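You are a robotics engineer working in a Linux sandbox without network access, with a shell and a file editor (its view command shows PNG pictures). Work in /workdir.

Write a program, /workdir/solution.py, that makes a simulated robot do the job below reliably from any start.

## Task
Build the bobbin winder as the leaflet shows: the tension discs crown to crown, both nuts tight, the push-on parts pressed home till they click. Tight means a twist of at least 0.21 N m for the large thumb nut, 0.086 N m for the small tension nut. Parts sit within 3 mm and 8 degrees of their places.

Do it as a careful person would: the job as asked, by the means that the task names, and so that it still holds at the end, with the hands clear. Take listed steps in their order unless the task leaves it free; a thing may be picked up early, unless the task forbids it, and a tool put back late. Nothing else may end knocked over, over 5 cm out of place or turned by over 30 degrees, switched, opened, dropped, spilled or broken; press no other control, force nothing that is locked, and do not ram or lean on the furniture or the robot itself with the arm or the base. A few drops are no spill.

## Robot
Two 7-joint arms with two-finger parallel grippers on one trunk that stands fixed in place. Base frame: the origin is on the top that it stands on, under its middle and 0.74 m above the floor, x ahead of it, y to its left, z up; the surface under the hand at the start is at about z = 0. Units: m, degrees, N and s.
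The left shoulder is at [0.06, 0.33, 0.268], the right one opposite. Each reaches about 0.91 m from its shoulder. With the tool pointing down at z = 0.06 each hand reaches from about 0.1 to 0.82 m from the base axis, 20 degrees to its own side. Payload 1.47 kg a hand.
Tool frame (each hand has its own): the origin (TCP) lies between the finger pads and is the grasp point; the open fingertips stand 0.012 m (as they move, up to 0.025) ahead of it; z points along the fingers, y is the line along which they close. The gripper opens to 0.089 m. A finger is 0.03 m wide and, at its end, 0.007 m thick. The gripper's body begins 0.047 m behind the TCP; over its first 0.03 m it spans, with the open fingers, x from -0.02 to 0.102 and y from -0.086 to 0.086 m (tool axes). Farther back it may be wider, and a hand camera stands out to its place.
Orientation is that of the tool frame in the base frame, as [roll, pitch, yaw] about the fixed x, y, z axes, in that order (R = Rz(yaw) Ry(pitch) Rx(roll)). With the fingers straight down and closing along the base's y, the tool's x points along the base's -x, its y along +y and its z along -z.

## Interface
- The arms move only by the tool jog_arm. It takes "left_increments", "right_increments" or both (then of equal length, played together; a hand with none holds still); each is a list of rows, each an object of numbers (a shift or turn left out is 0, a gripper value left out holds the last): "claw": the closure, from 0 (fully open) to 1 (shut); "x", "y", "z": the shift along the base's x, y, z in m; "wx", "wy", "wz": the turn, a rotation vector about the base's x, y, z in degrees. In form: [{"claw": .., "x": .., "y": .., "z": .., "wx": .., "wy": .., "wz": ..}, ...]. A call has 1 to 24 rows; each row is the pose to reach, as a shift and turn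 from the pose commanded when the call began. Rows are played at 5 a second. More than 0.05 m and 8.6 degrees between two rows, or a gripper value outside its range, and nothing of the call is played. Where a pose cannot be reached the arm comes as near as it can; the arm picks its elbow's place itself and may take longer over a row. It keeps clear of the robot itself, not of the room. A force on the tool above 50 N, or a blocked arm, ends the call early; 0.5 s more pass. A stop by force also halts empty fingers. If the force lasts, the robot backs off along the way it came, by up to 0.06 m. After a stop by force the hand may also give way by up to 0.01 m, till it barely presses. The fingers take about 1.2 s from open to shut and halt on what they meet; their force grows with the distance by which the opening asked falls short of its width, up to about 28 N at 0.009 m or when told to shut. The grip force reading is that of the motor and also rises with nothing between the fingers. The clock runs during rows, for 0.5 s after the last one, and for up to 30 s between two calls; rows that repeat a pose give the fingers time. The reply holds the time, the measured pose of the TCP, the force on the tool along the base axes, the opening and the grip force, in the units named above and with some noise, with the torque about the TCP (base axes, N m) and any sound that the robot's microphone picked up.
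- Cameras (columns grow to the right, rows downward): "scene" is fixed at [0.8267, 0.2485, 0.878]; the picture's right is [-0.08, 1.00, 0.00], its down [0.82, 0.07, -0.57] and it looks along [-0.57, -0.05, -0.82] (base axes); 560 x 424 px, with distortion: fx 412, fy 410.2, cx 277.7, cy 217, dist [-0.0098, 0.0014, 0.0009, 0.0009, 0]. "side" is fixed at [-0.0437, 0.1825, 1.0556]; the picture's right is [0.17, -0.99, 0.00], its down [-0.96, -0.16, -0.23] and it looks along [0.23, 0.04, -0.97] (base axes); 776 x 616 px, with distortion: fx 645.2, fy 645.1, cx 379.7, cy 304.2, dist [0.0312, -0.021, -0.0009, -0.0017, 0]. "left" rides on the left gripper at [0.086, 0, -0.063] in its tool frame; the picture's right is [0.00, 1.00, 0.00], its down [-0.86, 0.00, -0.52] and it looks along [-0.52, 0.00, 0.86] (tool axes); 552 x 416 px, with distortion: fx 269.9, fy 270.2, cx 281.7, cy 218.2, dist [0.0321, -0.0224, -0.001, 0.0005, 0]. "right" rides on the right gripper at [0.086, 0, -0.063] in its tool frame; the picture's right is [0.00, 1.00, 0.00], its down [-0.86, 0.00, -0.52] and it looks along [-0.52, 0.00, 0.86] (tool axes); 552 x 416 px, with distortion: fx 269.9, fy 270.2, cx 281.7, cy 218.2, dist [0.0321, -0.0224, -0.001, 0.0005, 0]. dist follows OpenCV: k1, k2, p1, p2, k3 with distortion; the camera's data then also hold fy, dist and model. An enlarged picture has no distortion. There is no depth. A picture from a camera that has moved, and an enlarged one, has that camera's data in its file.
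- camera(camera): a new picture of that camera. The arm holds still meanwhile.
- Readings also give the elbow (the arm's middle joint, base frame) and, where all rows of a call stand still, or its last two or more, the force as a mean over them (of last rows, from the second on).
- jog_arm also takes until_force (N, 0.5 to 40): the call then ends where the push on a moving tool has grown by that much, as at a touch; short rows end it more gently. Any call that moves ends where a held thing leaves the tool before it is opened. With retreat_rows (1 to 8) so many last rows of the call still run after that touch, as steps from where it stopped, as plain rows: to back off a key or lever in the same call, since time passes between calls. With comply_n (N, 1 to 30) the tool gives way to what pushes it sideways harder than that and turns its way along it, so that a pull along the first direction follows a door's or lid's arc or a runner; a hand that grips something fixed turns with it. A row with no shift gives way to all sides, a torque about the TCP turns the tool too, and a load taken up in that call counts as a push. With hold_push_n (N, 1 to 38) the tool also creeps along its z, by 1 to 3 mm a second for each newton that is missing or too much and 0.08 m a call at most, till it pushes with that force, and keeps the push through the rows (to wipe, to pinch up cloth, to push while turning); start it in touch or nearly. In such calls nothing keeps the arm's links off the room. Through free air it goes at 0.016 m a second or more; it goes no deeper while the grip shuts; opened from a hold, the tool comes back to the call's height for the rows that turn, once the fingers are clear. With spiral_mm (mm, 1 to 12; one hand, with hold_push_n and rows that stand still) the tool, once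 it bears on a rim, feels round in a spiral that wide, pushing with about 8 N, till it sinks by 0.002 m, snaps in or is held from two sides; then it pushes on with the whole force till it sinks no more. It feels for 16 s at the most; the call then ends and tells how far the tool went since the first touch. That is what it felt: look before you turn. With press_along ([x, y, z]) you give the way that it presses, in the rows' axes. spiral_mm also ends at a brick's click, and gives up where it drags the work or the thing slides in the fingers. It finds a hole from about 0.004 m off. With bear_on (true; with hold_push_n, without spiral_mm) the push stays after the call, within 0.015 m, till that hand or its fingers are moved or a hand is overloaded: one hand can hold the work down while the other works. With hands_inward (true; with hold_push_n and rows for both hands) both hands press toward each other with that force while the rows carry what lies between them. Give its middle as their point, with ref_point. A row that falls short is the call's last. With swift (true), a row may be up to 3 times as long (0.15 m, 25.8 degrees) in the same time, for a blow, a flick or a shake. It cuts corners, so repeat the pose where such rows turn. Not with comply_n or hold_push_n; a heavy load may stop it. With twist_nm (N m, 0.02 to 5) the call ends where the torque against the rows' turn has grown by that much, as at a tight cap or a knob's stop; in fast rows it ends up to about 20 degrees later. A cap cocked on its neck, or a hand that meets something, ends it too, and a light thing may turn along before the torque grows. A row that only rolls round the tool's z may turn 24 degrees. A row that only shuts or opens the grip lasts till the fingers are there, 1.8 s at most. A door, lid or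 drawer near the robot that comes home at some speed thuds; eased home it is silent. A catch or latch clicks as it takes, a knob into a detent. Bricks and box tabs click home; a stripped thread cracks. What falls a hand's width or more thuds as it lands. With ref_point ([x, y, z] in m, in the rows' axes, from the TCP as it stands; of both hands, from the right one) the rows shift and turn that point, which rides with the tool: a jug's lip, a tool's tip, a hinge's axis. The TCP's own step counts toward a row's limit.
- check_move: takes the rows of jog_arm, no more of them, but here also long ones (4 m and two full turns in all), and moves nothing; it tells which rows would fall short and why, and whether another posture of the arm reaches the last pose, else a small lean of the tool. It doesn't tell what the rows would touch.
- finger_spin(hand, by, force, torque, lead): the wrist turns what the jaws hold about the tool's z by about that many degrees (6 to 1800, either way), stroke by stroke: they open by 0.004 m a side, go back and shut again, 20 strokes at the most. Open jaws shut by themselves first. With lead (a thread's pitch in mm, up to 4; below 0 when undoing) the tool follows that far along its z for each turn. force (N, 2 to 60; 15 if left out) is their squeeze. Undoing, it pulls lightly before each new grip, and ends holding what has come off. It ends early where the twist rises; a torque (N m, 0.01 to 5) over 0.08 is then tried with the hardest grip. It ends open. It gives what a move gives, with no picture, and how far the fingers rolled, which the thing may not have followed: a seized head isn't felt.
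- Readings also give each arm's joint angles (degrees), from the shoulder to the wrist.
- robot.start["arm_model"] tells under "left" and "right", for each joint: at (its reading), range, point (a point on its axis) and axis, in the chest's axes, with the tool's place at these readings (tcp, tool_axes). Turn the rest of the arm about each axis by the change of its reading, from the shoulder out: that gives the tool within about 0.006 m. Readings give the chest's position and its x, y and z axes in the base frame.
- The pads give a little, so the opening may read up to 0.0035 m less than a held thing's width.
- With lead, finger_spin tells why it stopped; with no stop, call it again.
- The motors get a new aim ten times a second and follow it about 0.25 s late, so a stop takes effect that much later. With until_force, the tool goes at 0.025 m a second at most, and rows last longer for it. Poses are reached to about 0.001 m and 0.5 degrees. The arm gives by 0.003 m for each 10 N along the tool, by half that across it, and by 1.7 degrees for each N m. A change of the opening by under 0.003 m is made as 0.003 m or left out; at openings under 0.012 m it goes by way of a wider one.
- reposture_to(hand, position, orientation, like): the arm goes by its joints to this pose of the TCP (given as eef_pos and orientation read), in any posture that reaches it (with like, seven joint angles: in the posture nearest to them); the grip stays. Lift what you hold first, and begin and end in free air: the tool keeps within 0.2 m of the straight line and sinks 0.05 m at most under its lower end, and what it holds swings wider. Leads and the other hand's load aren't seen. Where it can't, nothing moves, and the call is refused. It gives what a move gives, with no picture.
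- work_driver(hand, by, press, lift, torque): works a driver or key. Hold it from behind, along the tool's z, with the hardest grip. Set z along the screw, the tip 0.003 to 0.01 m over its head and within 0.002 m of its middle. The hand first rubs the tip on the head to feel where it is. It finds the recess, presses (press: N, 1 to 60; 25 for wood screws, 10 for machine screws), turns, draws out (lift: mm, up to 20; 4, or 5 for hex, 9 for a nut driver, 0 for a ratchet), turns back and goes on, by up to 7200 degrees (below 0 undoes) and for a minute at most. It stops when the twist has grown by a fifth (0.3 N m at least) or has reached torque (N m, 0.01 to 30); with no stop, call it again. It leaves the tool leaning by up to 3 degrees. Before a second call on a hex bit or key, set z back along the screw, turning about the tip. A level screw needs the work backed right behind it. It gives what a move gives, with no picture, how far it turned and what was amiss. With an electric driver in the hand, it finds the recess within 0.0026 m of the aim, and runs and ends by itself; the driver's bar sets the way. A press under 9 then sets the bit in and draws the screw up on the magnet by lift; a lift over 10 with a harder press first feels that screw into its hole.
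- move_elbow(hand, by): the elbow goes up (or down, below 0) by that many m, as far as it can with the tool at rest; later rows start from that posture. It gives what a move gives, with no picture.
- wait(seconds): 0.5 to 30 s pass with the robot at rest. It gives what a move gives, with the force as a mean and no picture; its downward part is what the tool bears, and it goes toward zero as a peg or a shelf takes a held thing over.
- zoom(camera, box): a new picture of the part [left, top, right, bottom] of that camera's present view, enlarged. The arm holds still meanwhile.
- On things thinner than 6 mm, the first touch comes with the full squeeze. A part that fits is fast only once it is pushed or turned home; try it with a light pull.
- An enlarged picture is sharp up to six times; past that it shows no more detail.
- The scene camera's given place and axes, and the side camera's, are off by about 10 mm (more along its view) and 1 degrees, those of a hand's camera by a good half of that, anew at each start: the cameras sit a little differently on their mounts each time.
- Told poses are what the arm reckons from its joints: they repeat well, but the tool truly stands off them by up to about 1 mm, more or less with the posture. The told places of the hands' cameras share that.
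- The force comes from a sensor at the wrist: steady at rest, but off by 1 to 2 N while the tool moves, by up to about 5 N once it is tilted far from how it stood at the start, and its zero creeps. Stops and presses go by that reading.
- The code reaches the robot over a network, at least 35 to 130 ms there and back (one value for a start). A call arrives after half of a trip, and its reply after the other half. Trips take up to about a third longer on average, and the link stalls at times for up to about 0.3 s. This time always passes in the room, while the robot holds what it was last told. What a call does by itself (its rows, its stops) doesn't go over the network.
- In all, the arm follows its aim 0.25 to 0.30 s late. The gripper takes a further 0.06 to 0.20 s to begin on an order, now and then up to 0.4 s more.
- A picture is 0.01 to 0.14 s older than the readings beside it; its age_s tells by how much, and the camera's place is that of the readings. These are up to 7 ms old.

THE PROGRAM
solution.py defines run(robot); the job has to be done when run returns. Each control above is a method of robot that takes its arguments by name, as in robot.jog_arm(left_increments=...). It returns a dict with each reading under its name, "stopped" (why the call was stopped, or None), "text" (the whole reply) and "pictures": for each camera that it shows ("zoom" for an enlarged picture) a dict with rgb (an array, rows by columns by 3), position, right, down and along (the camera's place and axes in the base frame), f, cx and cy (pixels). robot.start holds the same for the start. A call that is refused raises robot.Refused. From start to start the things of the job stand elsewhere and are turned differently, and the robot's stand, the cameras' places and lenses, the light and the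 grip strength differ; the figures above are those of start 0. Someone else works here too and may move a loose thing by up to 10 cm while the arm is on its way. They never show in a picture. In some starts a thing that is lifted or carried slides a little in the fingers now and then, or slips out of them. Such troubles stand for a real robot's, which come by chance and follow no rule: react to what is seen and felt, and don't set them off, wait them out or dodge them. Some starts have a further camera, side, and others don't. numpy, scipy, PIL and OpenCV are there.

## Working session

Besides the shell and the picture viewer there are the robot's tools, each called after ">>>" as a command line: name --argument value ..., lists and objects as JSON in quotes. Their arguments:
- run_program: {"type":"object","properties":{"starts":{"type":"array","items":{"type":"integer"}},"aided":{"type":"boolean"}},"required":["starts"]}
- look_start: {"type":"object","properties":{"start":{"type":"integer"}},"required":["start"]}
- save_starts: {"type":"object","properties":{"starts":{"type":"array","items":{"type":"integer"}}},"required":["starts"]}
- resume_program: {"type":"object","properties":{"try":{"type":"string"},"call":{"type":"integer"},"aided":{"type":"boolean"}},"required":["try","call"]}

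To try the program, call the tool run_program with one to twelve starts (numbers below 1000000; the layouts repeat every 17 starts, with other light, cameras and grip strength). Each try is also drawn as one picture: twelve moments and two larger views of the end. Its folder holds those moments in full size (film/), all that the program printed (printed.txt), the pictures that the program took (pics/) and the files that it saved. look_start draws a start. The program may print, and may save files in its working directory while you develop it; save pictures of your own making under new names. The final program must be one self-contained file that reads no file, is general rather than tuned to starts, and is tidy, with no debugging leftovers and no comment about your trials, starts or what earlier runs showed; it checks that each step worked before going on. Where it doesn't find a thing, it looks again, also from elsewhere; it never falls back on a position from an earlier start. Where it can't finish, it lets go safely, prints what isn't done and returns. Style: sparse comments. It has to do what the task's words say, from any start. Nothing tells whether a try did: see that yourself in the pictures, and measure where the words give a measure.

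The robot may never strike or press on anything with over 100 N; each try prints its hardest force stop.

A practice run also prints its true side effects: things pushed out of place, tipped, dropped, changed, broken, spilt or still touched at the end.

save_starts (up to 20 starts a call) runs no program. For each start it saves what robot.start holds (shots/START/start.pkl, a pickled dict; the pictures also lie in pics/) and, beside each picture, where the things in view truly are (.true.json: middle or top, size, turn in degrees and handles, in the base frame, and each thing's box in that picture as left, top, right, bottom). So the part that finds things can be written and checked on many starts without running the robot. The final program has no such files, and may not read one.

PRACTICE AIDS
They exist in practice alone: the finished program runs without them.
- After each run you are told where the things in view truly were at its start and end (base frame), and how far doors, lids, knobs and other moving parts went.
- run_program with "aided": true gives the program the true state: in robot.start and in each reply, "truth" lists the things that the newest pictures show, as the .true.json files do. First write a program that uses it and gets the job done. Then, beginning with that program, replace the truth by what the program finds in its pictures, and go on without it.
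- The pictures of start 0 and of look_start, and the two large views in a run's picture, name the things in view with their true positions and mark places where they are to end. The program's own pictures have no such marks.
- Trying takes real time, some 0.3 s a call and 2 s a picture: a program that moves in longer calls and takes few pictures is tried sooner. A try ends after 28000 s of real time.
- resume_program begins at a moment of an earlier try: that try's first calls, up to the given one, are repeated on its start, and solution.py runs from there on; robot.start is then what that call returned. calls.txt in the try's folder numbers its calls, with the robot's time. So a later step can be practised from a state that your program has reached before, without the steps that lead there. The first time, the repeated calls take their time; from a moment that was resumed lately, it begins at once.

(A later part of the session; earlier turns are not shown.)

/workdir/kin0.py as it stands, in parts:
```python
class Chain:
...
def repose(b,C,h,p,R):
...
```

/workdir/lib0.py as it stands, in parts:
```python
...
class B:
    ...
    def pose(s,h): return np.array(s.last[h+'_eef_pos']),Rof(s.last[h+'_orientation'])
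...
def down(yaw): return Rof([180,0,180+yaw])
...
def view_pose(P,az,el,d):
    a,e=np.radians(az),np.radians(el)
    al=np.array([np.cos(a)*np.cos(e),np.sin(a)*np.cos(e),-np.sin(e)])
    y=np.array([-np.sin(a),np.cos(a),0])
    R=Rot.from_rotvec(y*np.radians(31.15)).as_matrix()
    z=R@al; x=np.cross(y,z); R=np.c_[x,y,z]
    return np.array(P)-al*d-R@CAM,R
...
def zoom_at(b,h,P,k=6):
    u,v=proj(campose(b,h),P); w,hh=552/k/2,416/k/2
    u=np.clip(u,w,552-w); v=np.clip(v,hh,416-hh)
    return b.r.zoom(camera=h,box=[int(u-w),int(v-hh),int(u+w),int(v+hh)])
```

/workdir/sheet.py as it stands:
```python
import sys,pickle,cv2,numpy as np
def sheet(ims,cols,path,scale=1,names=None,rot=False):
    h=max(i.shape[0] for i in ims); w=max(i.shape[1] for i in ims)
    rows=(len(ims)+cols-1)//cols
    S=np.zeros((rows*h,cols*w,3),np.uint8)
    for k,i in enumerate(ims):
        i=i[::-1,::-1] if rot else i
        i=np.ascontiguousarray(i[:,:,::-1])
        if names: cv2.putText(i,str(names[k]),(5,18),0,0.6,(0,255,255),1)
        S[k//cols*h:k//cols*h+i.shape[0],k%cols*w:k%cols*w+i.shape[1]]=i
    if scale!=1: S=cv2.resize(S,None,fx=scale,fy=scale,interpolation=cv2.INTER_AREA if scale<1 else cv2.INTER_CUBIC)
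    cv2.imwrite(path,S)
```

View /workdir/v/a.png

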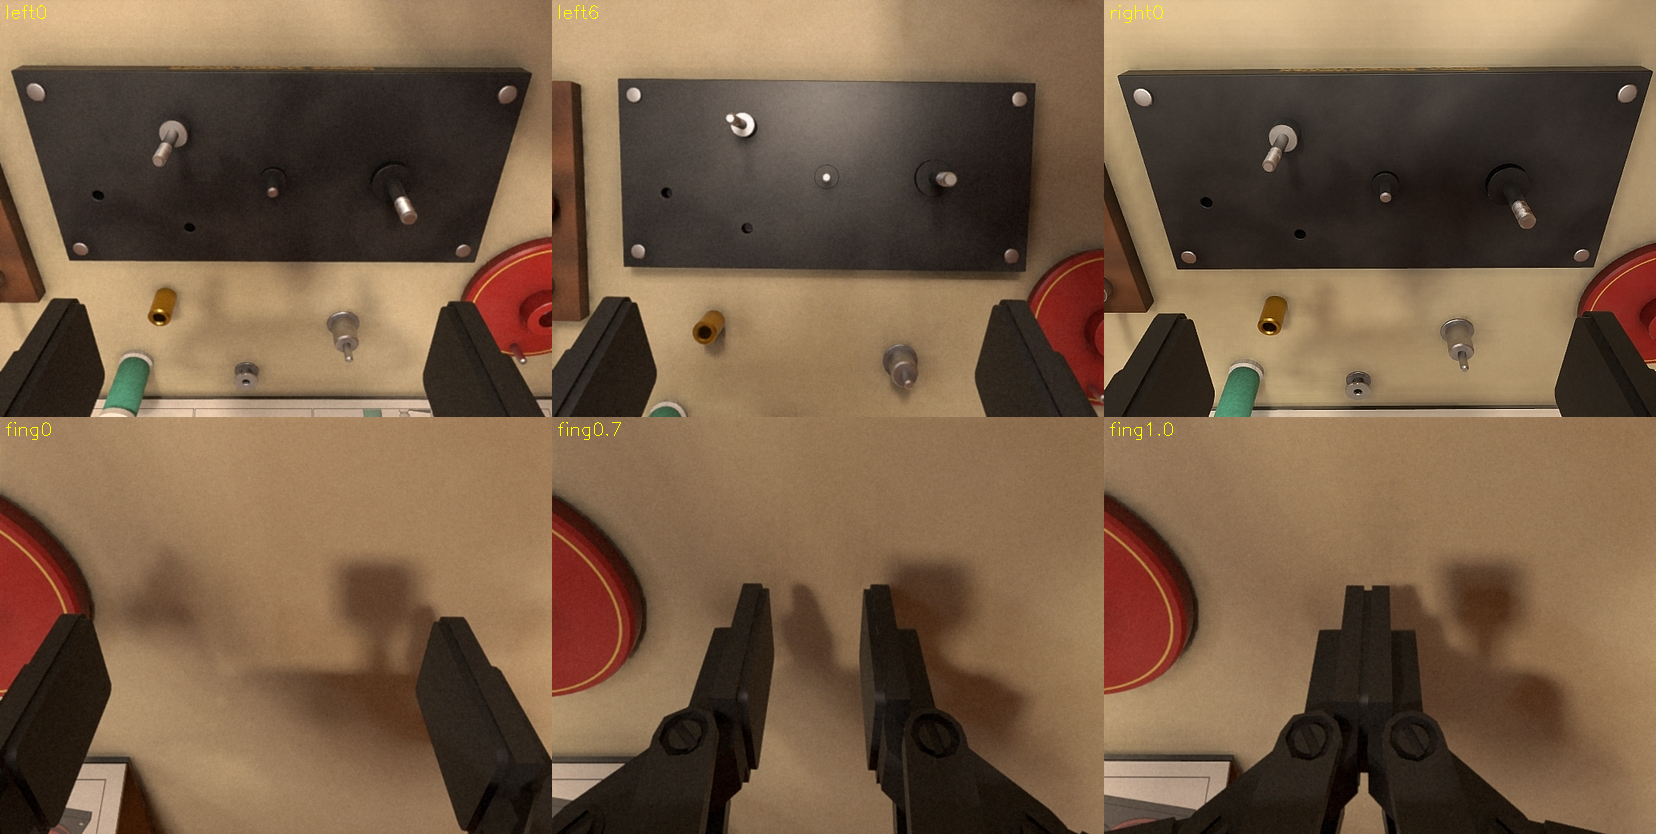

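```bash
cd /workdir; mkdir -p dev; cat > dev/meas.py <<'E'
import numpy as np, cv2, pickle, sys
from scipy.spatial.transform import Rotation as Rot
from scipy.optimize import least_squares
sys.path.insert(0,'/workdir')
from sheet import sheet
def rv(v): return Rot.from_rotvec(v).as_matrix()
class V:
    def __init__(s,pic,hand=None):
        s.rgb=pic['rgb']; s.f=pic['f']; s.c=np.array([pic['cx'],pic['cy']]); s.hand=hand or pic.get('hand')
        s.R0=np.c_[pic['right'],pic['down'],pic['along']]; s.p0=1000*np.array(pic['position']); s.pic=pic
        s.img=cv2.GaussianBlur(s.rgb.astype(np.float32),(0,0),0.8); s.set(np.zeros(6))
    def set(s,m,off=0): s.R=s.R0@rv(np.array(m[3:6])*0.01); s.p=s.p0+s.R0@m[:3]; s.off=off
    def proj(s,X):
        q=(X-s.p)@s.R; return q[...,:2]/q[...,2:]*s.f+s.c+s.off
    def plane(s,uv,z):
        d=s.R@np.r_[(np.array(uv)-s.c-s.off)/s.f,1]; return s.p+d*(z-s.p[2])/d[2]
    def match(s,uv,n,L):
        t=np.c_[-n[:,1],n[:,0]]; o=np.arange(-L-1,L+1.01,0.5)
        P=uv[:,None,None]+o[None,:,None,None]*n[:,None,None]+np.array([-1,0,1])[None,None,:,None]*t[:,None,None]
        P=P.reshape(len(uv),-1,2).astype(np.float32)
        I=cv2.remap(s.img,P[...,0],P[...,1],cv2.INTER_CUBIC,borderMode=cv2.BORDER_REPLICATE).reshape(len(uv),len(o),3,3).mean(2)
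        g=np.linalg.norm(I[:,2:]-I[:,:-2],axis=2)/(I.mean((1,2))[:,None]+20); o=o[1:-1]
        pk=(g[:,1:-1]>=g[:,2:])&(g[:,1:-1]>g[:,:-2])
        sc=np.sqrt(g[:,1:-1])*pk*np.exp(-0.5*(o[1:-1]/(0.6*L))**2); k=sc.argmax(1)+1; i=np.arange(len(uv))
        a,b,c=g[i,k-1],g[i,k],g[i,k+1]
        d=o[k]+0.5*np.clip(0.5*(a-c)/np.minimum(a-2*b+c,-1e-9),-1,1)
        h,w=s.img.shape[:2]; ins=(uv[:,0]>3)&(uv[:,1]>3)&(uv[:,0]<w-4)&(uv[:,1]<h-4)
        return d,np.clip((b-0.03)/0.08,0,1)*pk[i,k-1]*ins
def contour(prof,eye,N=48,M=6):
    prof=np.array(prof,float); seg=np.roll(prof,-1,0)-prof; ln=np.linalg.norm(seg,axis=1); nr=np.c_[seg[:,1],-seg[:,0]]/ln[:,None]
    ph=np.arange(N)*2*np.pi/N; rad=np.c_[np.cos(ph),np.sin(ph),0*ph]; X=[];T=[];W=[];K=[]
    for i,(r,z) in enumerate(prof):
        x=rad*r+[0,0,z]; f=[((eye-x)*(rad*n[0]+[0,0,n[1]])).sum(1)>0 for n in (nr[i-1],nr[i])]
        sharp=nr[i-1]@nr[i]<0.85
        X.append(x);T.append(np.cross([0,0,1],rad));W.append(((f[0]!=f[1])*1.0+(f[0]&f[1]&sharp)*0.6)*(r>0.1))
        if True:
            rho=np.hypot(*eye[:2]); c=(nr[i,0]*r+nr[i,1]*(z-eye[2]))/(nr[i,0]*rho+1e-9)
            for sg in (-1,1):
                a=np.arctan2(eye[1],eye[0])+sg*np.arccos(np.clip(c,-1,1)); u=np.array([np.cos(a),np.sin(a),0])
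                p=prof[i]+((np.arange(M)+0.5)/M)[:,None]*seg[i]
                X.append(p[:,:1]*u+p[:,1:]*[0,0,1]);T.append(np.tile((seg[i,0]*u+[0,0,seg[i,1]])/ln[i],(M,1)));W.append(np.full(M,(abs(c)<1)*(r+seg[i,0]/2>0.1)*min(2,ln[i]/4)))
    return np.vstack(X),np.vstack(T),np.concatenate(W)
def hidden(prof,X,eye):
    prof=np.array(prof,float); z0=prof[:,1].min()-1
    m=np.zeros((int((prof[:,1].max()-z0+1)*10),int(prof[:,0].max()*10+10)),np.uint8)
    cv2.fillPoly(m,[np.round((prof-[0,z0])*10).astype(np.int32)],1); m=cv2.erode(m,np.ones((3,3),np.uint8))
    d=eye-X; d/=np.linalg.norm(d,axis=1)[:,None]; P=X[:,None]+d[:,None]*np.arange(0.4,70,0.4)[None,:,None]
    i=np.clip(((P[...,2]-z0)*10).round().astype(int),0,m.shape[0]-1); j=np.clip((np.hypot(P[...,0],P[...,1])*10).round().astype(int),0,m.shape[1]-1)
    return m[i,j].any(1)
def fit(build,x0,reaches,sig=None,verbose=False):
    """build(x) -> list of (view, prof, R, p, mask fn or None)"""
    x=np.array(x0,float); x0=x.copy(); sig=np.full(len(x),100.) if sig is None else np.array(sig,float)
    def pts(x):
        out=[]
        for v,prof,R,p in build(x):
            eye=(v.p-p)@R; X,T,W=contour(prof,eye); out.append((v,prof,eye,X,W,v.proj(X@R.T+p),v.proj((X+0.1*T)@R.T+p)))
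        return out
    for L in reaches:
        tg=[];
        for v,prof,eye,X,W,uv,uv2 in pts(x):
            k=np.flatnonzero(W>0); k=k[~hidden(prof,X[k],eye)]
            t=uv2[k]-uv[k]; t/=np.linalg.norm(t,axis=1)[:,None]+1e-12; n=np.c_[-t[:,1],t[:,0]]
            d,w=v.match(uv[k],n,L) if len(k) else (np.zeros(0),np.zeros(0))
            tg.append((k,n,uv[k]+n*d[:,None],w*W[k]))
        res=lambda x:np.concatenate([((o[5][k]-q)*n).sum(1) for o,(k,n,q,w) in zip(pts(x),tg)])
        w=np.concatenate([t[3] for t in tg]); r=res(x); J=np.array([(res(x+1e-3*e)-r)/1e-3 for e in np.eye(len(x))]).T; dx=np.zeros(len(x))
        for _ in range(8):
            ww=w/(1+((r+J@dx)/(0.25*L))**2)**2
            dx=-np.linalg.solve(J.T@(J*ww[:,None])+np.diag(1/sig**2),J.T@(ww*r)+(x-x0)/sig**2)
        x+=dx; e=r+J@dx
        if verbose: print(L,'rms',np.sqrt((ww*e**2).sum()/ww.sum()).round(2),'inl',(ww.sum()/w.sum()).round(2))
    ims={}
    for v,prof,eye,X,W,uv,uv2 in pts(x):
        im=ims.setdefault(id(v),v.rgb.copy()); k=np.flatnonzero(W>0); k=k[~hidden(prof,X[k],eye)]
        for u in uv[k]:
            if abs(u).max()<5000: cv2.circle(im,(int(u[0]*16),int(u[1]*16)),6,(0,255,0),-1,cv2.LINE_AA,4)
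    return x,list(ims.values())
E
cat > dev/ba.py <<'E'
from meas import *
np.set_printoptions(precision=2,suppress=True,linewidth=150)
o=pickle.load(open('/workdir/runs/005_start3/out.pkl','rb'))
vs={k:V(p) for k,p in o.items() if not k.startswith('fing')}
clicks={'left0':[(36,92),(508,94),(463,251),(80,249),(97,195),(189,227),(405,217),(272,192),(159,160)],
'left6':[(81,95),(468,99),(459,256),(86,251),(114,192),(195,228),(399,179),(274,177),(179,118)],
'right0':[(39,97),(523,93),(478,256),(84,257),(102,202),(196,234),(423,221),(281,197),(165,166)]}
Z=[13,13,13,13,12,12,60,30,60]
for k,c in clicks.items(): print(k,np.array([vs[k].plane(u,z)[:2] for u,z in zip(c,Z)]).T)
# blob bundle adjustment on screws
P=np.array([vs['left0'].plane(u,13) for u in clicks['left0'][:4]])
obs=[]
for k,v in vs.items():
    g=v.img.mean(2); th=cv2.morphologyEx(g,cv2.MORPH_TOPHAT,cv2.getStructuringElement(cv2.MORPH_ELLIPSE,(31,31)))
    n,l,st,ce=cv2.connectedComponentsWithStats((th>35).astype(np.uint8))
    for i,p in enumerate(P):
        u=v.proj(p); r=5*v.f/np.linalg.norm(p-v.p)
        d=np.linalg.norm(ce-u,axis=1)+1e3*((st[:,4]<1.0*r*r)|(st[:,4]>4.5*r*r)); j=d.argmin()
        if d[j]<30 and 15<ce[j][0]<537 and 15<ce[j][1]<400: obs.append((v,i,ce[j]))
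def res(x):
    for v in vs.values(): v.set(x[:6] if v.hand=='left' else x[6:12])
    Q=x[12:].reshape(4,3)
    return np.r_[np.concatenate([v.proj(Q[i])-u for v,i,u in obs])]
r=least_squares(res,np.r_[np.zeros(12),P.ravel()],loss='cauchy',f_scale=1.0)
print(len(obs),np.median(abs(r.fun)),r.x[:6],r.x[6:12],r.x[12:].reshape(4,3),sep='\n')
for k,c in clicks.items(): print(k,np.array([vs[k].plane(u,z)[:2] for u,z in zip(c,Z)]).T)
for i in range(4,9):
    q=least_squares(lambda p:np.concatenate([vs[k].proj(p)-c[i] for k,c in clicks.items()]),[335,200,20]); print(i,q.x)
pickle.dump(r.x,open('/workdir/dev/ba0.pkl','wb'))
E
cd dev; python3 ba.py
```

```text
left0 [[263.25 264.75 363.85 361.64 323.67 346.05 309.15 312.06 279.63]
 [ 77.68 317.75 316.6   76.94  95.34 146.45 260.01 197.26 148.57]]
left6 [[263.33 264.69 364.21 362.22 324.06 347.02 314.   313.71 282.77]
 [ 76.25 318.43 316.89  76.11  94.88 146.51 263.69 197.45 147.93]]
right0 [[266.22 263.84 367.83 369.39 329.37 352.13 311.72 315.61 283.1 ]
 [ 75.48 324.36 326.35  75.44  94.8  148.47 268.14 200.73 148.78]]
58
0.38771627697457234
[ 3.34 -0.03 -8.37 -0.41 -0.08 -0.55]
[ 0.34 -1.24  0.8   0.48 -0.77  1.02]
[[262.4   75.12  12.71]
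 [262.84 323.75  12.3 ]
 [365.12 323.41  11.92]
 [364.58  74.88  12.48]]
left0 [[262.64 262.86 365.42 364.85 325.22 348.13 309.91 312.79 279.77]
 [ 76.15 324.33 323.81  75.59  94.63 147.73 265.78 200.28 149.37]]
left6 [[263.05 263.13 365.6  364.97 325.49 348.87 314.   314.18 282.31]
 [ 75.32 324.61 323.76  75.55  94.77 148.1  269.08 200.43 149.  ]]
right0 [[262.51 263.21 366.   364.62 325.29 348.43 309.87 312.95 280.21]
 [ 75.5  322.57 322.94  74.42  94.04 147.03 266.05 199.31 148.3 ]]
4 [325.46  94.32  11.69]
5 [348.99 147.36  10.96]
6 [314.39 269.25  52.88]
7 [314.26 199.95  27.5 ]
8 [281.85 147.77  56.02]
```

```bash
cd /workdir/dev; cat > ba2.py <<'E'
from meas import *
np.set_printoptions(precision=2,suppress=True,linewidth=150)
o=pickle.load(open('/workdir/runs/005_start3/out.pkl','rb'))
vs={k:V(p) for k,p in o.items() if not k.startswith('fing')}
o4=pickle.load(open('/workdir/runs/004_start3/out.pkl','rb'))
for k in ('plate','stud_t','stud_s','stud_a'): vs[k]=V(o4[k],'right')
b=pickle.load(open('ba0.pkl','rb'))
P=dict(su=124.3,sv=51.1,sr=5,sh=1,ax=-69.3,ay=0,px=0,py=0,tx=52,ty=-32,gx=52,gy=35,hx=105,hy=12,hr=3.2,
 ar=11,ah=5,aR=4,aH=42,pr=8,ph=4,pR=3,pH=17,tr=7,th=11,tR=3,tH=45,off=0)
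names=list(P); keys=list(vs)
def stud(r,h,R,H,c): return [(0,0),(r,0),(r,h-0.5),(r-0.5,h),(R,h),(R,H-c),(R-c,H),(0,H)]
def build(x):
    d=dict(zip(names,x[16:16+len(names)])); R=rv([0,0,x[15]*0.01-np.pi/2]); p=x[12:15]; out=[]; e=x[16+len(names):].reshape(-1,3)
    for i,k in enumerate(keys):
        v=vs[k]; v.set(x[:6] if v.hand=='left' else x[6:12],d['off']); v.p=v.p+e[i]
        it=[([(0,0),(d['sr'],0),(d['sr'],d['sh']*.5),(d['sr']-0.8,d['sh']),(0,d['sh'])],(a*d['su'],b*d['sv'])) for a in (-1,1) for b in (-1,1)]
        it+=[([(0,-0.01),(d['hr'],-0.01),(d['hr'],0),(0,0)],q) for q in ((d['gx'],d['gy']),(d['hx'],d['hy']))]
        it+=[(stud(d['ar'],d['ah'],d['aR'],d['aH'],1.5),(d['ax'],d['ay'])),(stud(d['pr'],d['ph'],d['pR'],d['pH'],1.0),(d['px'],d['py'])),(stud(d['tr'],d['th'],d['tR'],d['tH'],1.3),(d['tx'],d['ty']))]
        out+=[(v,pr,R,p+R@[q[0],q[1],0]) for pr,q in it]
    return out
x0=np.r_[b[:12],313.7,199.3,11.7,0,list(P.values()),np.zeros(3*len(keys))]
sig=np.r_[np.full(16+len(names),10.),np.full(3*len(keys),0.01)]
x,ims=fit(build,x0,[16,12,8,6,4,3,2,2],sig,True)
print(x[:6],x[6:12],x[12:16],{k:round(float(v),2) for k,v in zip(names,x[16:])},x[16+len(names):].reshape(-1,3).T,sep='\n')
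pickle.dump(x,open('ba2.pkl','wb'))
sheet([ims[i] for i in (0,10,17,18,19,20)],3,'/workdir/v/a.png')
E
time python3 ba2.py
```

```text
16 rms 1.32 inl 0.75
12 rms 1.0 inl 0.75
8 rms 0.81 inl 0.69
6 rms 0.68 inl 0.62
4 rms 0.53 inl 0.52
3 rms 0.43 inl 0.45
2 rms 0.33 inl 0.35
2 rms 0.32 inl 0.36
[ 3.36  0.32 -8.35 -0.29 -0.06 -0.79]
[ 0.12 -0.4   1.15  0.78 -0.77  0.9 ]
[314.05 199.59  11.67   0.08]
{'su': 124.23, 'sv': 51.18, 'sr': 4.52, 'sh': 2.35, 'ax': -69.8, 'ay': 0.29, 'px': -0.45, 'py': 0.13, 'tx': 52.19, 'ty': -31.89, 'gx': 52.24, 'gy': 34.88, 'hx': 105.23, 'hy': 11.72, 'hr': 3.47, 'ar': 11.89, 'ah': 6.1, 'aR': 4.05, 'aH': 43.82, 'pr': 7.94, 'ph': 4.09, 'pR': 2.95, 'pH': 17.61, 'tr': 7.49, 'th': 12.15, 'tR': 2.99, 'tH': 45.85, 'off': -0.1}
[[-0.    0.   -0.   -0.    0.    0.    0.   -0.    0.    0.    0.   -0.    0.   -0.    0.    0.    0.    0.    0.   -0.01  0.  ]
 [-0.   -0.   -0.   -0.   -0.   -0.   -0.   -0.   -0.    0.    0.    0.    0.    0.    0.    0.    0.    0.   -0.    0.    0.  ]
 [ 0.   -0.   -0.    0.    0.   -0.   -0.   -0.    0.    0.    0.    0.   -0.   -0.   -0.    0.    0.    0.   -0.   -0.    0.  ]]
real	1m39.571s
user	1m40.938s
sys	0m0.256s
```

View /workdir/v/a.png

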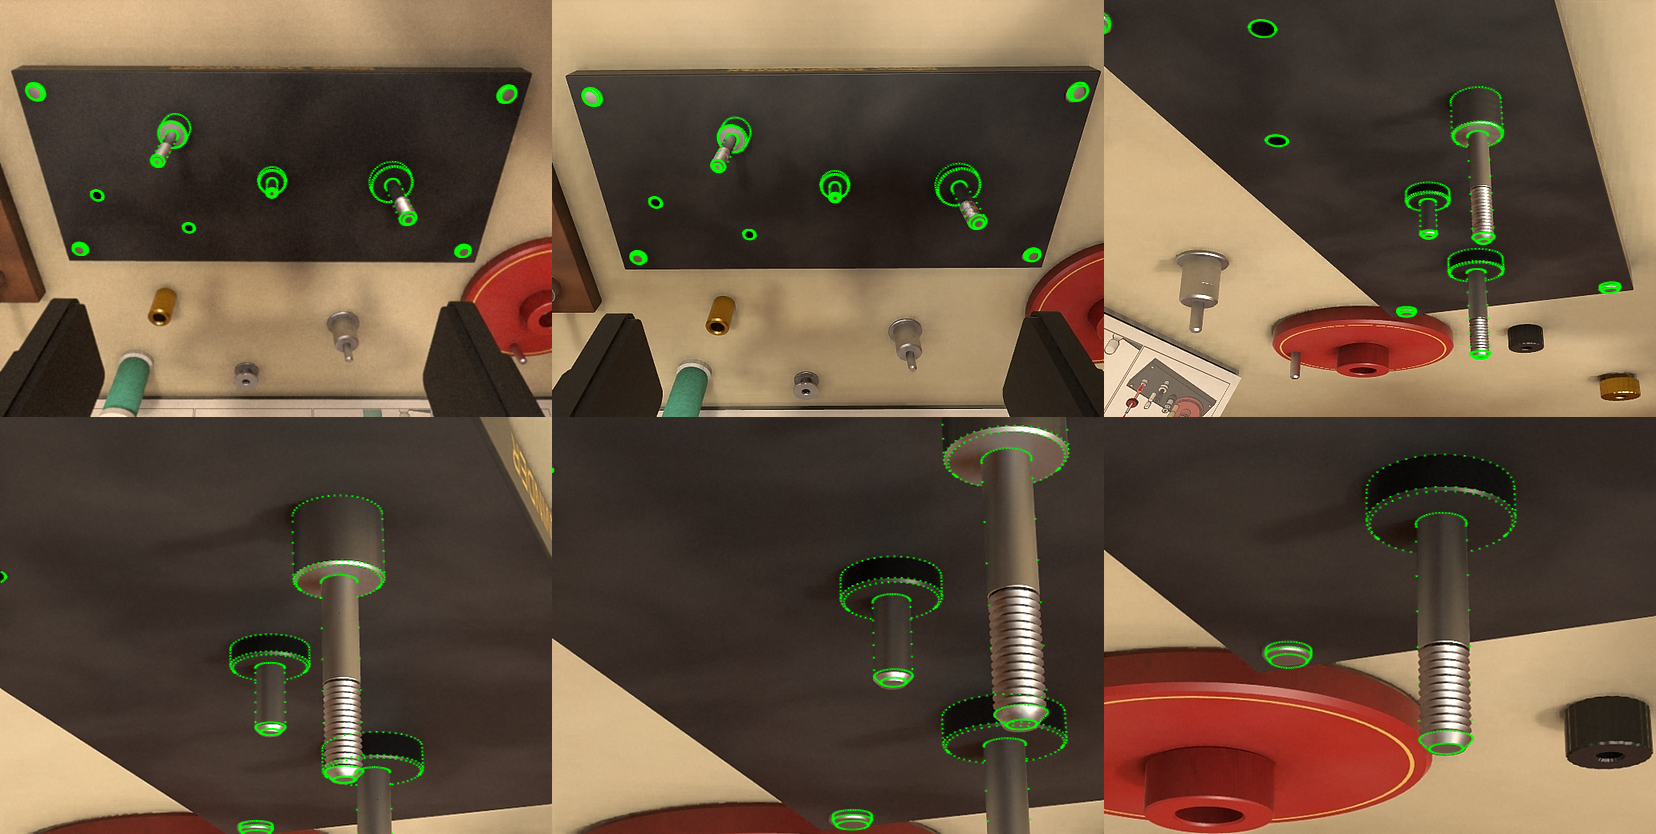

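```bash
cd /workdir/dev; cat > parts_meas.py <<'E'
from meas import *
np.set_printoptions(precision=2,suppress=True,linewidth=150)
b=pickle.load(open('ba2.pkl','rb'))
o3=pickle.load(open('/workdir/runs/003_start3/out.pkl','rb')); o4=pickle.load(open('/workdir/runs/004_start3/out.pkl','rb'))
def L(p): v=V(p,'left'); v.set(b[:6]); return v
def Rr(p): v=V(p,'right'); v.set(b[6:12]); return v
def ring(ri,ro,h,ci,co): return [(ri,ci),(ri+ci,0),(ro-co,0),(ro,co),(ro,h-co),(ro-co,h),(ri+ci,h),(ri,h-ci)]
J={
'bush':([L(o3['axle bush_25'])],(417,122,0),dict(ri=4.3,h=24,ci=1,co=1),lambda ri,h,ci,co:ring(ri,8,h,ci,co)),
'wheel':([L(o3['drive wheel_25']),Rr(o4['stud_a']),Rr(o4['plate'])],(417,393,0),dict(ri=8.3,t=10,co=1.5,hr=16,h=21,ci=0.5),lambda ri,t,co,hr,h,ci:[(ri,1),(ri+1,0),(55-co,0),(55,co),(55,t-co),(55-co,t),(hr,t),(hr,h-.6),(hr-.6,h),(ri+ci,h),(ri,h-ci)]),
'spindle':([L(o3['bobbin spindle_25'])],(445,254,0),dict(t=2,r=9,h=22,c=1,pr=3,H=36),lambda t,r,h,c,pr,H:[(0,0),(12.1,0),(12.5,.4),(12.5,t-.5),(12,t),(r,t),(r,h-c),(r-c,h),(pr,h),(pr,H-1),(pr-1,H),(0,H)]),
'bobbin':([L(o3['steel bobbin_25'])],(501,179,0),dict(t=1.3,r=4.8,h=11.6,ri=3.1),lambda t,r,h,ri:[(ri,0),(10.2,0),(10.2,t),(r,t),(r,h-t),(10.2,h-t),(10.2,h),(ri+.4,h),(ri,h-.4)]),
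'spool':([L(o3['mint thread spool_25']),Rr(o4['pintop'])],(489,89,0),dict(t=4,r=12.5,h=56,ri=3.5,r2=10.5),lambda t,r,h,ri,r2:[(ri,0),(13.5,0),(13.5,t),(r2,t),(r,t+4),(r,h-t-4),(r2,h-t),(13.5,h-t),(13.5,h),(ri,h)]),
'stopper':([Rr(o4['stopper']),Rr(o4['spring'])],(377,-40,12),dict(t=2.5,r=8,h=13,ri=3.1,ci=.8),lambda t,r,h,ri,ci:[(ri,0),(14,0),(14,t-.5),(13.5,t),(r,t),(r,h-.7),(r-.7,h),(ri+ci,h),(ri,h-ci)]),
'tyre':([Rr(o4['tyre'])],(335,-100,20),dict(ri=9.1,h=8,ci=1,co=1.8),lambda ri,h,ci,co:ring(ri,14,h,ci,co)),
'disc2':([Rr(o4['disc2'])],(280,-100,20),dict(ri=3.3,t=1.2),lambda ri,t:[(ri,0),(8,0.9),(13,4-t),(13,4),(ri,4)]),
'disc1':([Rr(o4['disc1'])],(280,-45,20),dict(ri=3.3,t=1.2,h=4),lambda ri,t,h:[(ri,0),(13,0),(13,t),(10,t+(h-t)*.45),(7,t+(h-t)*.78),(ri,h)]),
'washer':([Rr(o4['washer']),Rr(o4['disc1'])],(280,10,20),dict(ri=4.3,h=2.5,ci=.6,co=.5),lambda ri,h,ci,co:ring(ri,12.5,h,ci,co)),
'felt':([Rr(o4['felt'])],(335,10,20),dict(ri=3.5,h=4,ci=.7,co=.5),lambda ri,h,ci,co:ring(ri,16,h,ci,co)),
'spring':([Rr(o4['spring'])],(324,-58,12),dict(ri=4.7,h=14,ro=6.5),lambda ri,h,ro:ring(ri,ro,h,.5,.5)),
'pin':([Rr(o4['pin']),Rr(o4['pintop']),Rr(o4['stopper'])],(390,10,4),dict(r=9,h=16,pr=3,H=86),lambda r,h,pr,H:[(0,8),(r,8),(r,h-.8),(r-.8,h),(pr,h),(pr,H-1),(pr-1,H),(0,H)]),
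'bignut':([L(o4['bignut45']),Rr(o4['plate'])],(281,552,0),dict(ri=4.1,h=15,ci=.6,ro=13.8,s=3),lambda ri,h,ci,ro,s:[(ri,0),(9,0),(9,s),(ro,s),(ro,h-.5),(ro-.5,h),(ri+ci,h),(ri,h-ci)]),
'smallnut':([L(o4['smallnut20']),Rr(o4['stud_a'])],(322,416,0),dict(ri=3.1,h=12,ci=.6,ro=10.3),lambda ri,h,ci,ro:ring(ri,ro,h,ci,.5)),
'post':([Rr(o4['post'])],(459,-41,7),dict(a=8,pr=3,n0=26,n1=29.5,n2=33,nr=3.7,H=42,yaw=0),lambda a,pr,n0,n1,n2,nr,H,yaw:[(0,-21),(pr-1,-21),(pr,-20),(pr,a-21),(7,a-21),(7,n0-21),(nr,n1-22),(nr,n1-20),(7,n2-21),(7,H-23.5),(6.2,H-22),(4.5,H-21),(0,H-21)]),
'knob':([L(o4['knob-48']),L(o4['knob132'])],(174,341,10),dict(r=9,a=17,b=24,R=10.5,H=34,yaw=0),lambda r,a,b,R,H,yaw:[(0,-17),(r-.8,-17),(r,-16.2),(r,a-17),(R,b-17),(R,H-21),(R-.8,H-18.6),(R-3,H-17),(0,H-17)]),
}
ims=[]
for n,(vs,p,P,f) in J.items():
    if len(sys.argv)>1 and n not in sys.argv: continue
    k=list(P)
    def build(x):
        d=dict(zip(k,x[3:])); R=np.eye(3)
        if n=='post': R=rv([0,0,np.radians(17+d['yaw'])])@rv([0,np.radians(90),0])
        if n=='knob': R=rv([0,0,np.radians(-138+d['yaw'])])@rv([0,np.radians(86),0])
        return [(v,f(**d),R,x[:3]) for v in vs]
    x=np.r_[p,list(P.values())]
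    x,_=fit(build,x,[30,20,12],[5,5,.01]+[0.003]*len(k))
    x,im=fit(build,x,[10,8,5,3,3],[5,5,.1]+[1]*len(k)); ims.append(im[0])
    print(n,x[:3],{a:round(float(c),2) for a,c in zip(k,x[3:])})
sheet([i[40:380,90:460] if i is not ims[1] else cv2.resize(i,(370,280)) for i in ims],5,'/workdir/v/a.png',rot=True,scale=0.95)
E
time python3 parts_meas.py
```

```text
bush [414.95 123.16  -0.04] {'ri': 4.25, 'h': 24.3, 'ci': 0.92, 'co': 1.05}
wheel [416.99 393.22  -0.03] {'ri': 8.26, 't': 9.22, 'co': 1.47, 'hr': 15.91, 'h': 22.23, 'ci': 0.61}
spindle [443.72 253.28   0.  ] {'t': 1.89, 'r': 8.97, 'h': 21.83, 'c': 1.03, 'pr': 2.9, 'H': 35.79}
bobbin [498.42 179.    -0.02] {'t': 1.22, 'r': 4.78, 'h': 11.48, 'ri': 3.1}
spool [488.91  89.27  -0.11] {'t': 4.14, 'r': 12.51, 'h': 55.18, 'ri': 3.7, 'r2': 10.95}
stopper [375.38 -40.58  12.01] {'t': 2.9, 'r': 7.89, 'h': 12.92, 'ri': 3.48, 'ci': 0.23}
tyre [ 334.19 -100.99   19.93] {'ri': 9.17, 'h': 7.98, 'ci': 1.02, 'co': 1.59}
disc2 [ 279.24 -100.22   19.95] {'ri': 3.37, 't': 1.53}
disc1 [279.17 -46.29  19.96] {'ri': 3.32, 't': 1.47, 'h': 3.98}
washer [279.38   9.37  19.74] {'ri': 4.34, 'h': 2.32, 'ci': 0.57, 'co': 0.49}
felt [333.81   8.89  19.92] {'ri': 3.92, 'h': 3.98, 'ci': 0.62, 'co': 0.54}
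spring [322.98 -60.22  12.  ] {'ri': 4.82, 'h': 14.23, 'ro': 6.07}
pin [388.63   8.17   4.04] {'r': 8.82, 'h': 16.38, 'pr': 3.28, 'H': 86.24}
bignut [280.72 551.78  -0.06] {'ri': 4.28, 'h': 13.63, 'ci': 0.65, 'ro': 13.91, 's': 2.07}
smallnut [321.09 415.91  -0.14] {'ri': 3.3, 'h': 11.75, 'ci': 0.62, 'ro': 10.41}
post [457.88 -41.95   6.98] {'a': 7.97, 'pr': 2.99, 'n0': 23.93, 'n1': 28.47, 'n2': 32.07, 'nr': 4.21, 'H': 41.83, 'yaw': -0.6}
knob [173.   340.04  10.  ] {'r': 9.0, 'a': 16.99, 'b': 23.99, 'R': 8.96, 'H': 34.19, 'yaw': -0.13}
real	0m3.308s
user	0m3.338s
sys	0m0.148s
```

View /workdir/v/a.png

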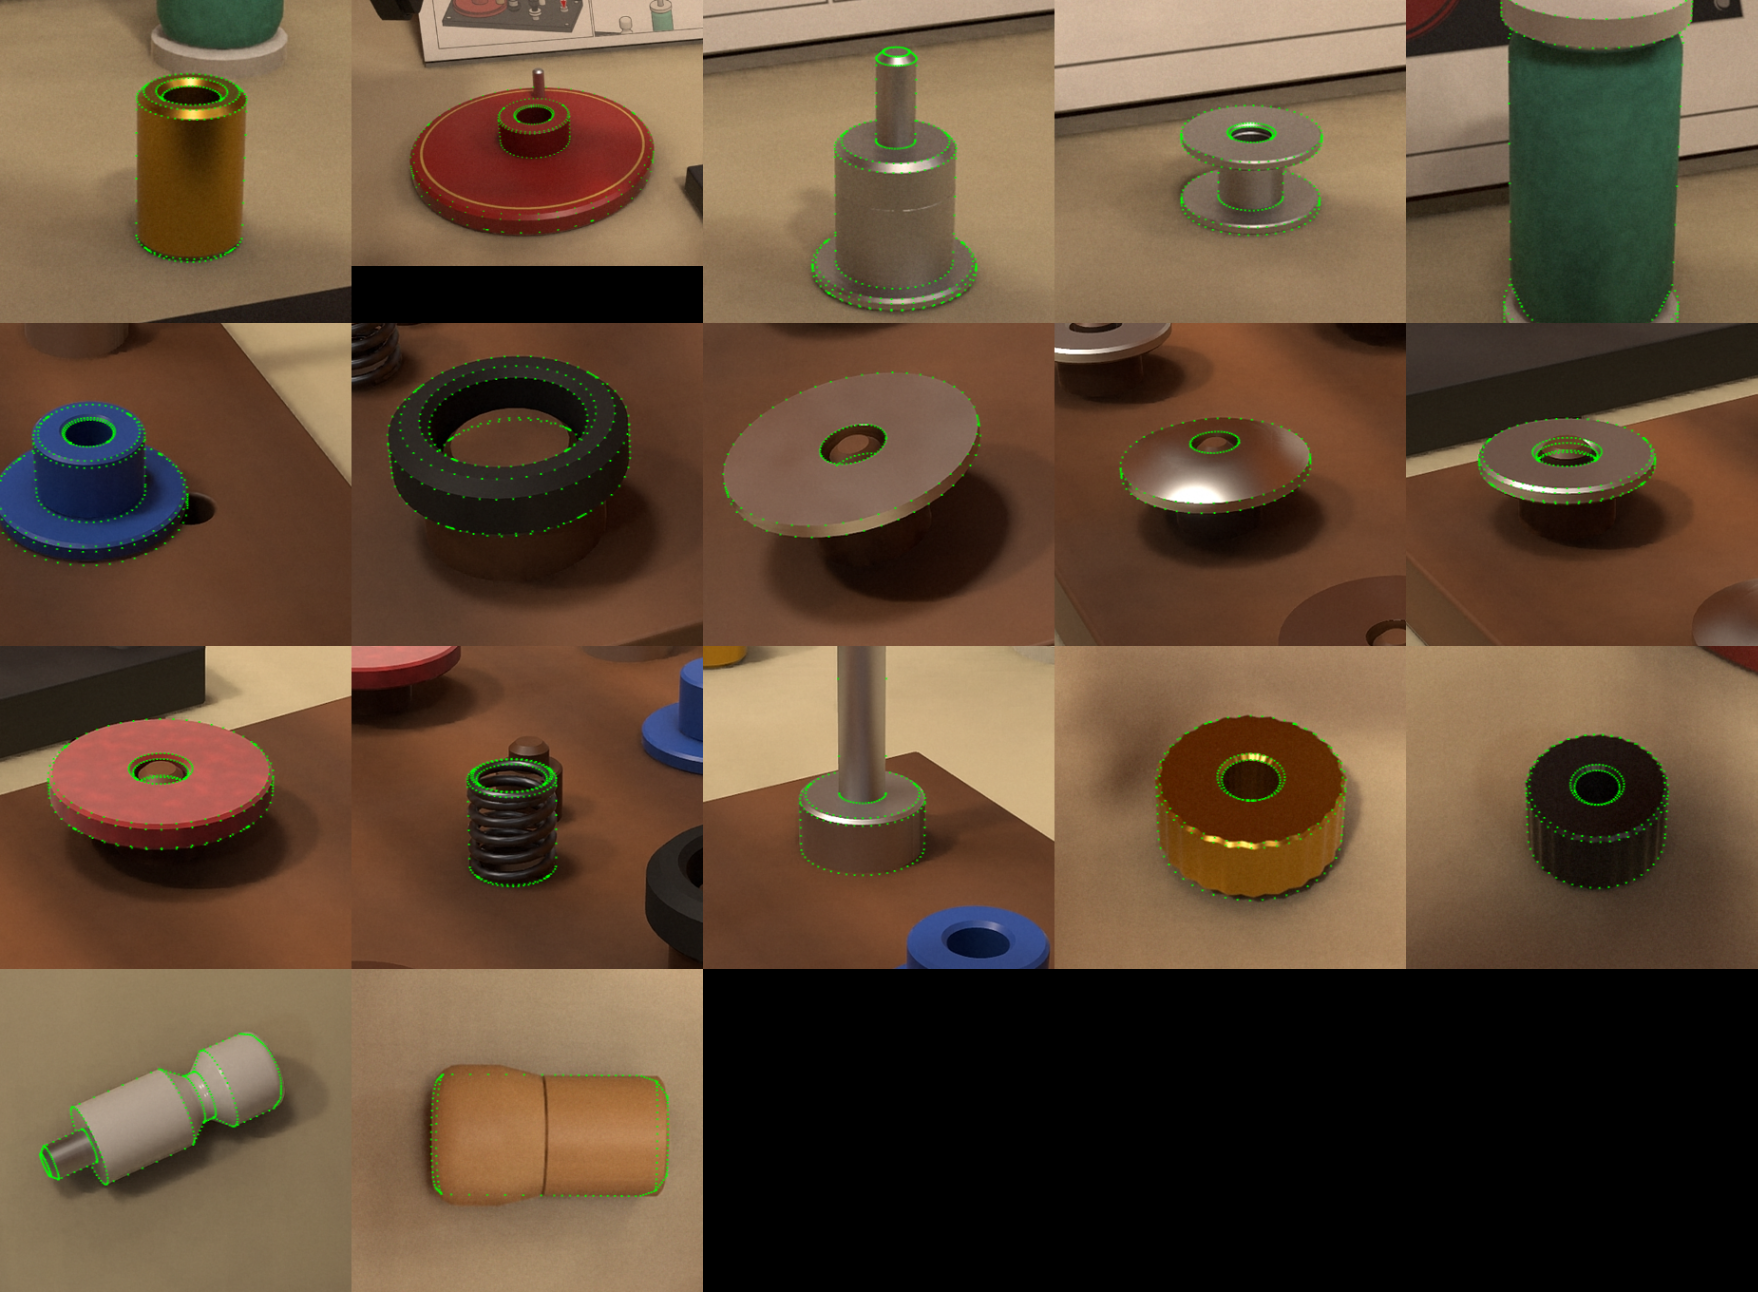

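```bash
cd /workdir
cat > dev/rect.py <<'E'
import pickle,json,cv2,numpy as np,sys
sys.path.insert(0,'/workdir')
from sheet import sheet
ims=[]
for i in range(17):
    s=pickle.load(open(f'/workdir/shots/{i}/start.pkl','rb'))
    T={t['name']:t for t in json.load(open(f'/workdir/shots/{i}/pics/000_scene.true.json'))['things']}
    a=np.radians(T['felt pad']['yaw']); u=np.array([np.cos(a),np.sin(a),0]); v=np.array([-np.sin(a),np.cos(a),0]); o=np.array(T['felt pad']['centre'])*[1,1,0]+0.055*u
    print(i,'origin in board frame',np.round([-o@u,-o@v],3),np.degrees(a))
    U,Vv=np.meshgrid(np.arange(-0.95,0.35,0.004),np.arange(0.55,-0.45,-0.004)); X=o+U[...,None]*u+Vv[...,None]*v
    acc=np.zeros(X.shape,np.uint8)
    for c in ('side','scene','left'):
        p=s['pictures'][c]; q=(X-p['position'])@np.c_[p['right'],p['down'],p['along']]
        m=(q[...,:2]/np.maximum(q[...,2:],1e-3)*p['f']+[p['cx'],p['cy']]).astype(np.float32)
        im=cv2.remap(p['rgb'],m[...,0],m[...,1],cv2.INTER_LINEAR); ok=im.max(2)>0
        if c=='left': ok&=acc.max(2)==0
        acc[ok]=im[ok]
    for k in range(-9,4): acc[::4,int((k*0.1+0.95)/0.004)]=(0,255,255) if k else (255,0,255)
    for k in range(-4,6): acc[int((0.55-k*0.1)/0.004),::4]=(0,255,255) if k else (255,0,255)
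    ims.append(acc)
sheet(ims,5,'/workdir/v/a.png',names=list(range(17)))
E
python3 dev/rect.py
```

```text
0 origin in board frame [ 0.106 -0.135] -135.0
1 origin in board frame [ 0.106 -0.135] -135.0
2 origin in board frame [ 0.106 -0.135] -135.0
3 origin in board frame [-0.045 -0.335] -90.0
4 origin in board frame [-0.095 -0.135] -90.0
5 origin in board frame [ 0.005 -0.135] -135.0
6 origin in board frame [-0.045 -0.335] -90.0
7 origin in board frame [ 0.005 -0.135] -135.0
8 origin in board frame [ 0.106 -0.135] -135.0
9 origin in board frame [ 0.106 -0.135] -135.0
10 origin in board frame [-0.045 -0.285] -90.0
11 origin in board frame [-0.045 -0.285] -90.0
12 origin in board frame [ 0.106 -0.135] -135.0
13 origin in board frame [-0.045 -0.235] -90.0
14 origin in board frame [ 0.106 -0.135] -135.0
15 origin in board frame [ 0.106 -0.135] -135.0
16 origin in board frame [ 0.106 -0.135] -135.0
```

View /workdir/v/a.png

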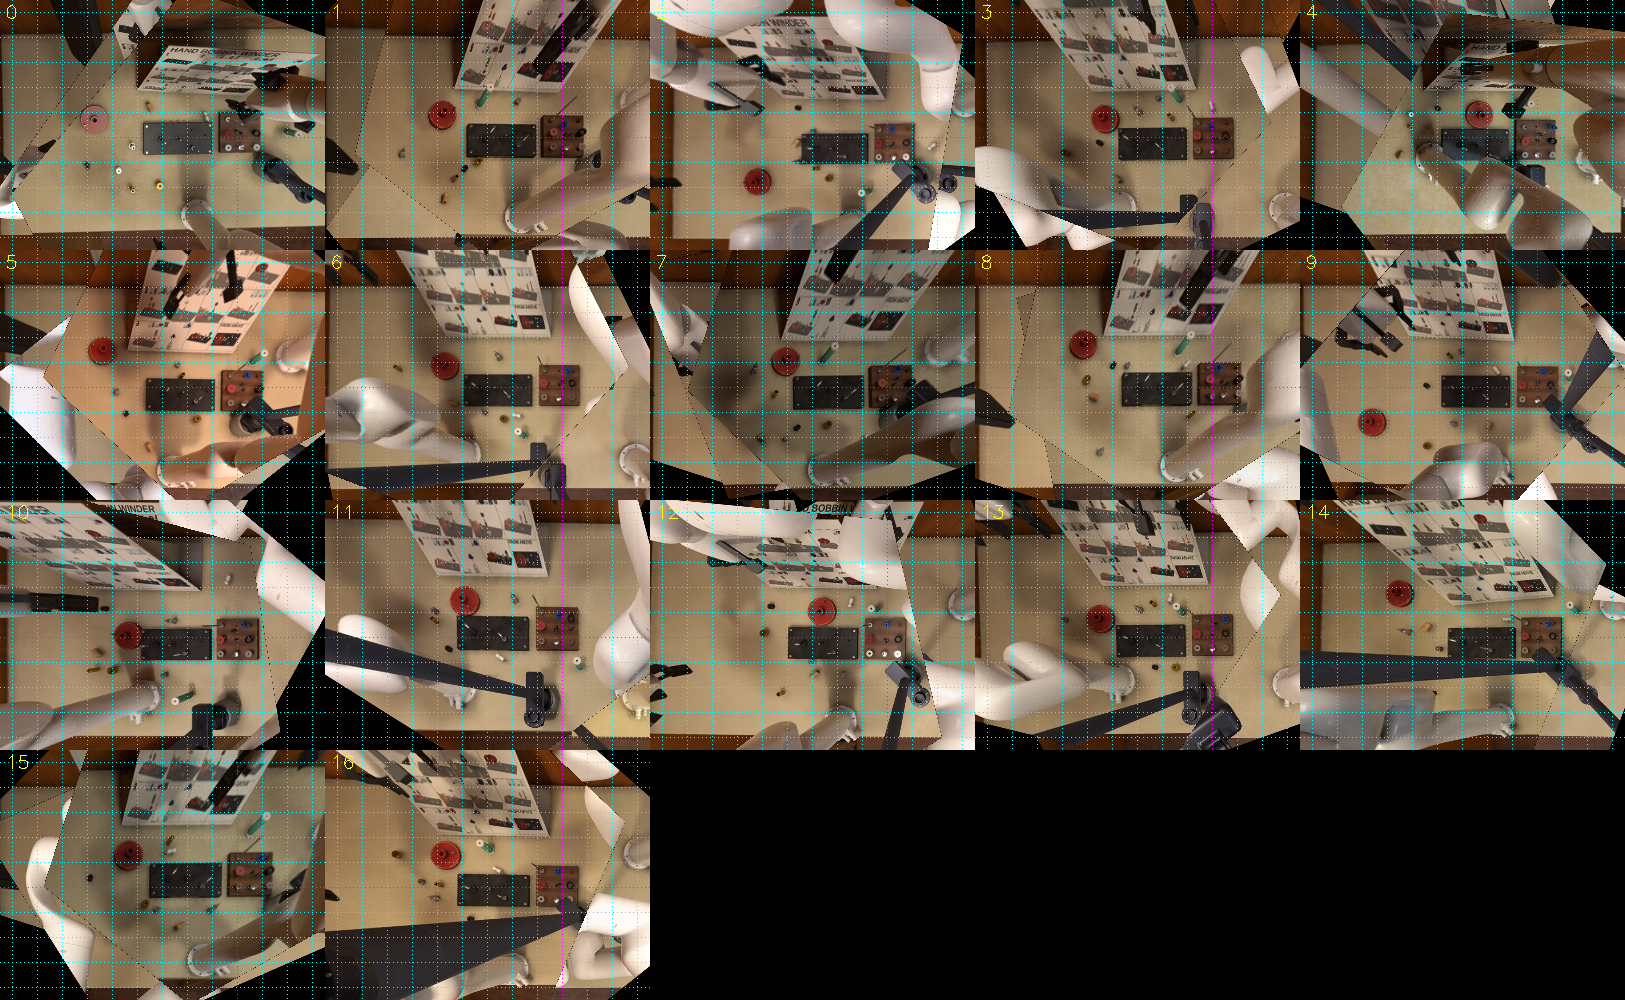

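```bash
cd /workdir
cat lib0.py kin0.py > solution.py; cat >> solution.py <<'E'
def run(robot):
    b=B(robot); out={}; C={h:Chain(robot.start,h) for h in ('left','right')}
    def snap(name,r,h,c='zoom'): out[name]=dict(r['pictures'][c],tcp=b.pose(h),hand=h,width=b.last[h+'_width'],q=b.last[h+'_joint angles'],other=b.pose('left' if h=='right' else 'right'))
    def rows(h,rs,**k):
        b.last=robot.jog_arm(**{h+'_increments':rs},**k); return b.last
    repose(b,C,'right',[0.35,-0.3,0.3],down(20))
    h='left'
    for k,(az,el,d) in enumerate([(-130,40,0.36),(-160,60,0.36),(-110,60,0.33)]):
        P=[0,0,0.06]
        if repose(b,C,h,*view_pose(P,az,el,d)) is None: continue
        snap(f'mast{k}',zoom_at(b,h,P,1.8),h); snap(f'mastw{k}',robot.camera(camera=h),h,h)
    # gripper photos
    repose(b,C,h,[0.4,0.15,0.2],down(0))
    for k,(az,el,d) in enumerate([(90,20,0.4)]):
        P=[0.38,0.15,0.27]
        if repose(b,C,'right',*view_pose(P,az,el,d)) is None: continue
        for yaw in (0,90):
            repose(b,C,h,[0.4,0.15,0.2],down(yaw))
            for c in (0,0.7):
                rows(h,[{'claw':c}]*3); snap(f'grip{yaw}_{c}',zoom_at(b,'right',P,2.2),'right')
    repose(b,C,h,[0.35,0.5,0.25],down(0))
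    h='right'
    repose(b,C,h,[0.25,-0.1,0.2],down(45)); rows(h,[{'claw':0.6}]*3)
    for yaw in (0,45,90,135,180,-90):
      if repose(b,C,h,[0.25,-0.05,0.2],down(yaw)) is None: continue
      for tgt in ([0.092,-0.021,0.045],[0.08,-0.04,0.045],[0.021,-0.092,0.045],[0.0,-0.06,0.045]):
        d=np.array(tgt)-b.pose(h)[0]
        r=robot.check_move(right_increments=[dict(x=d[0],y=d[1],z=-0.05),dict(x=d[0],y=d[1],z=d[2])])
        print(yaw,tgt,{k:v for k,v in r.items() if k not in('pictures','text')},r['text'])
    pickle.dump(out,open('out.pkl','wb'))
E
```

```text
(no output)
```

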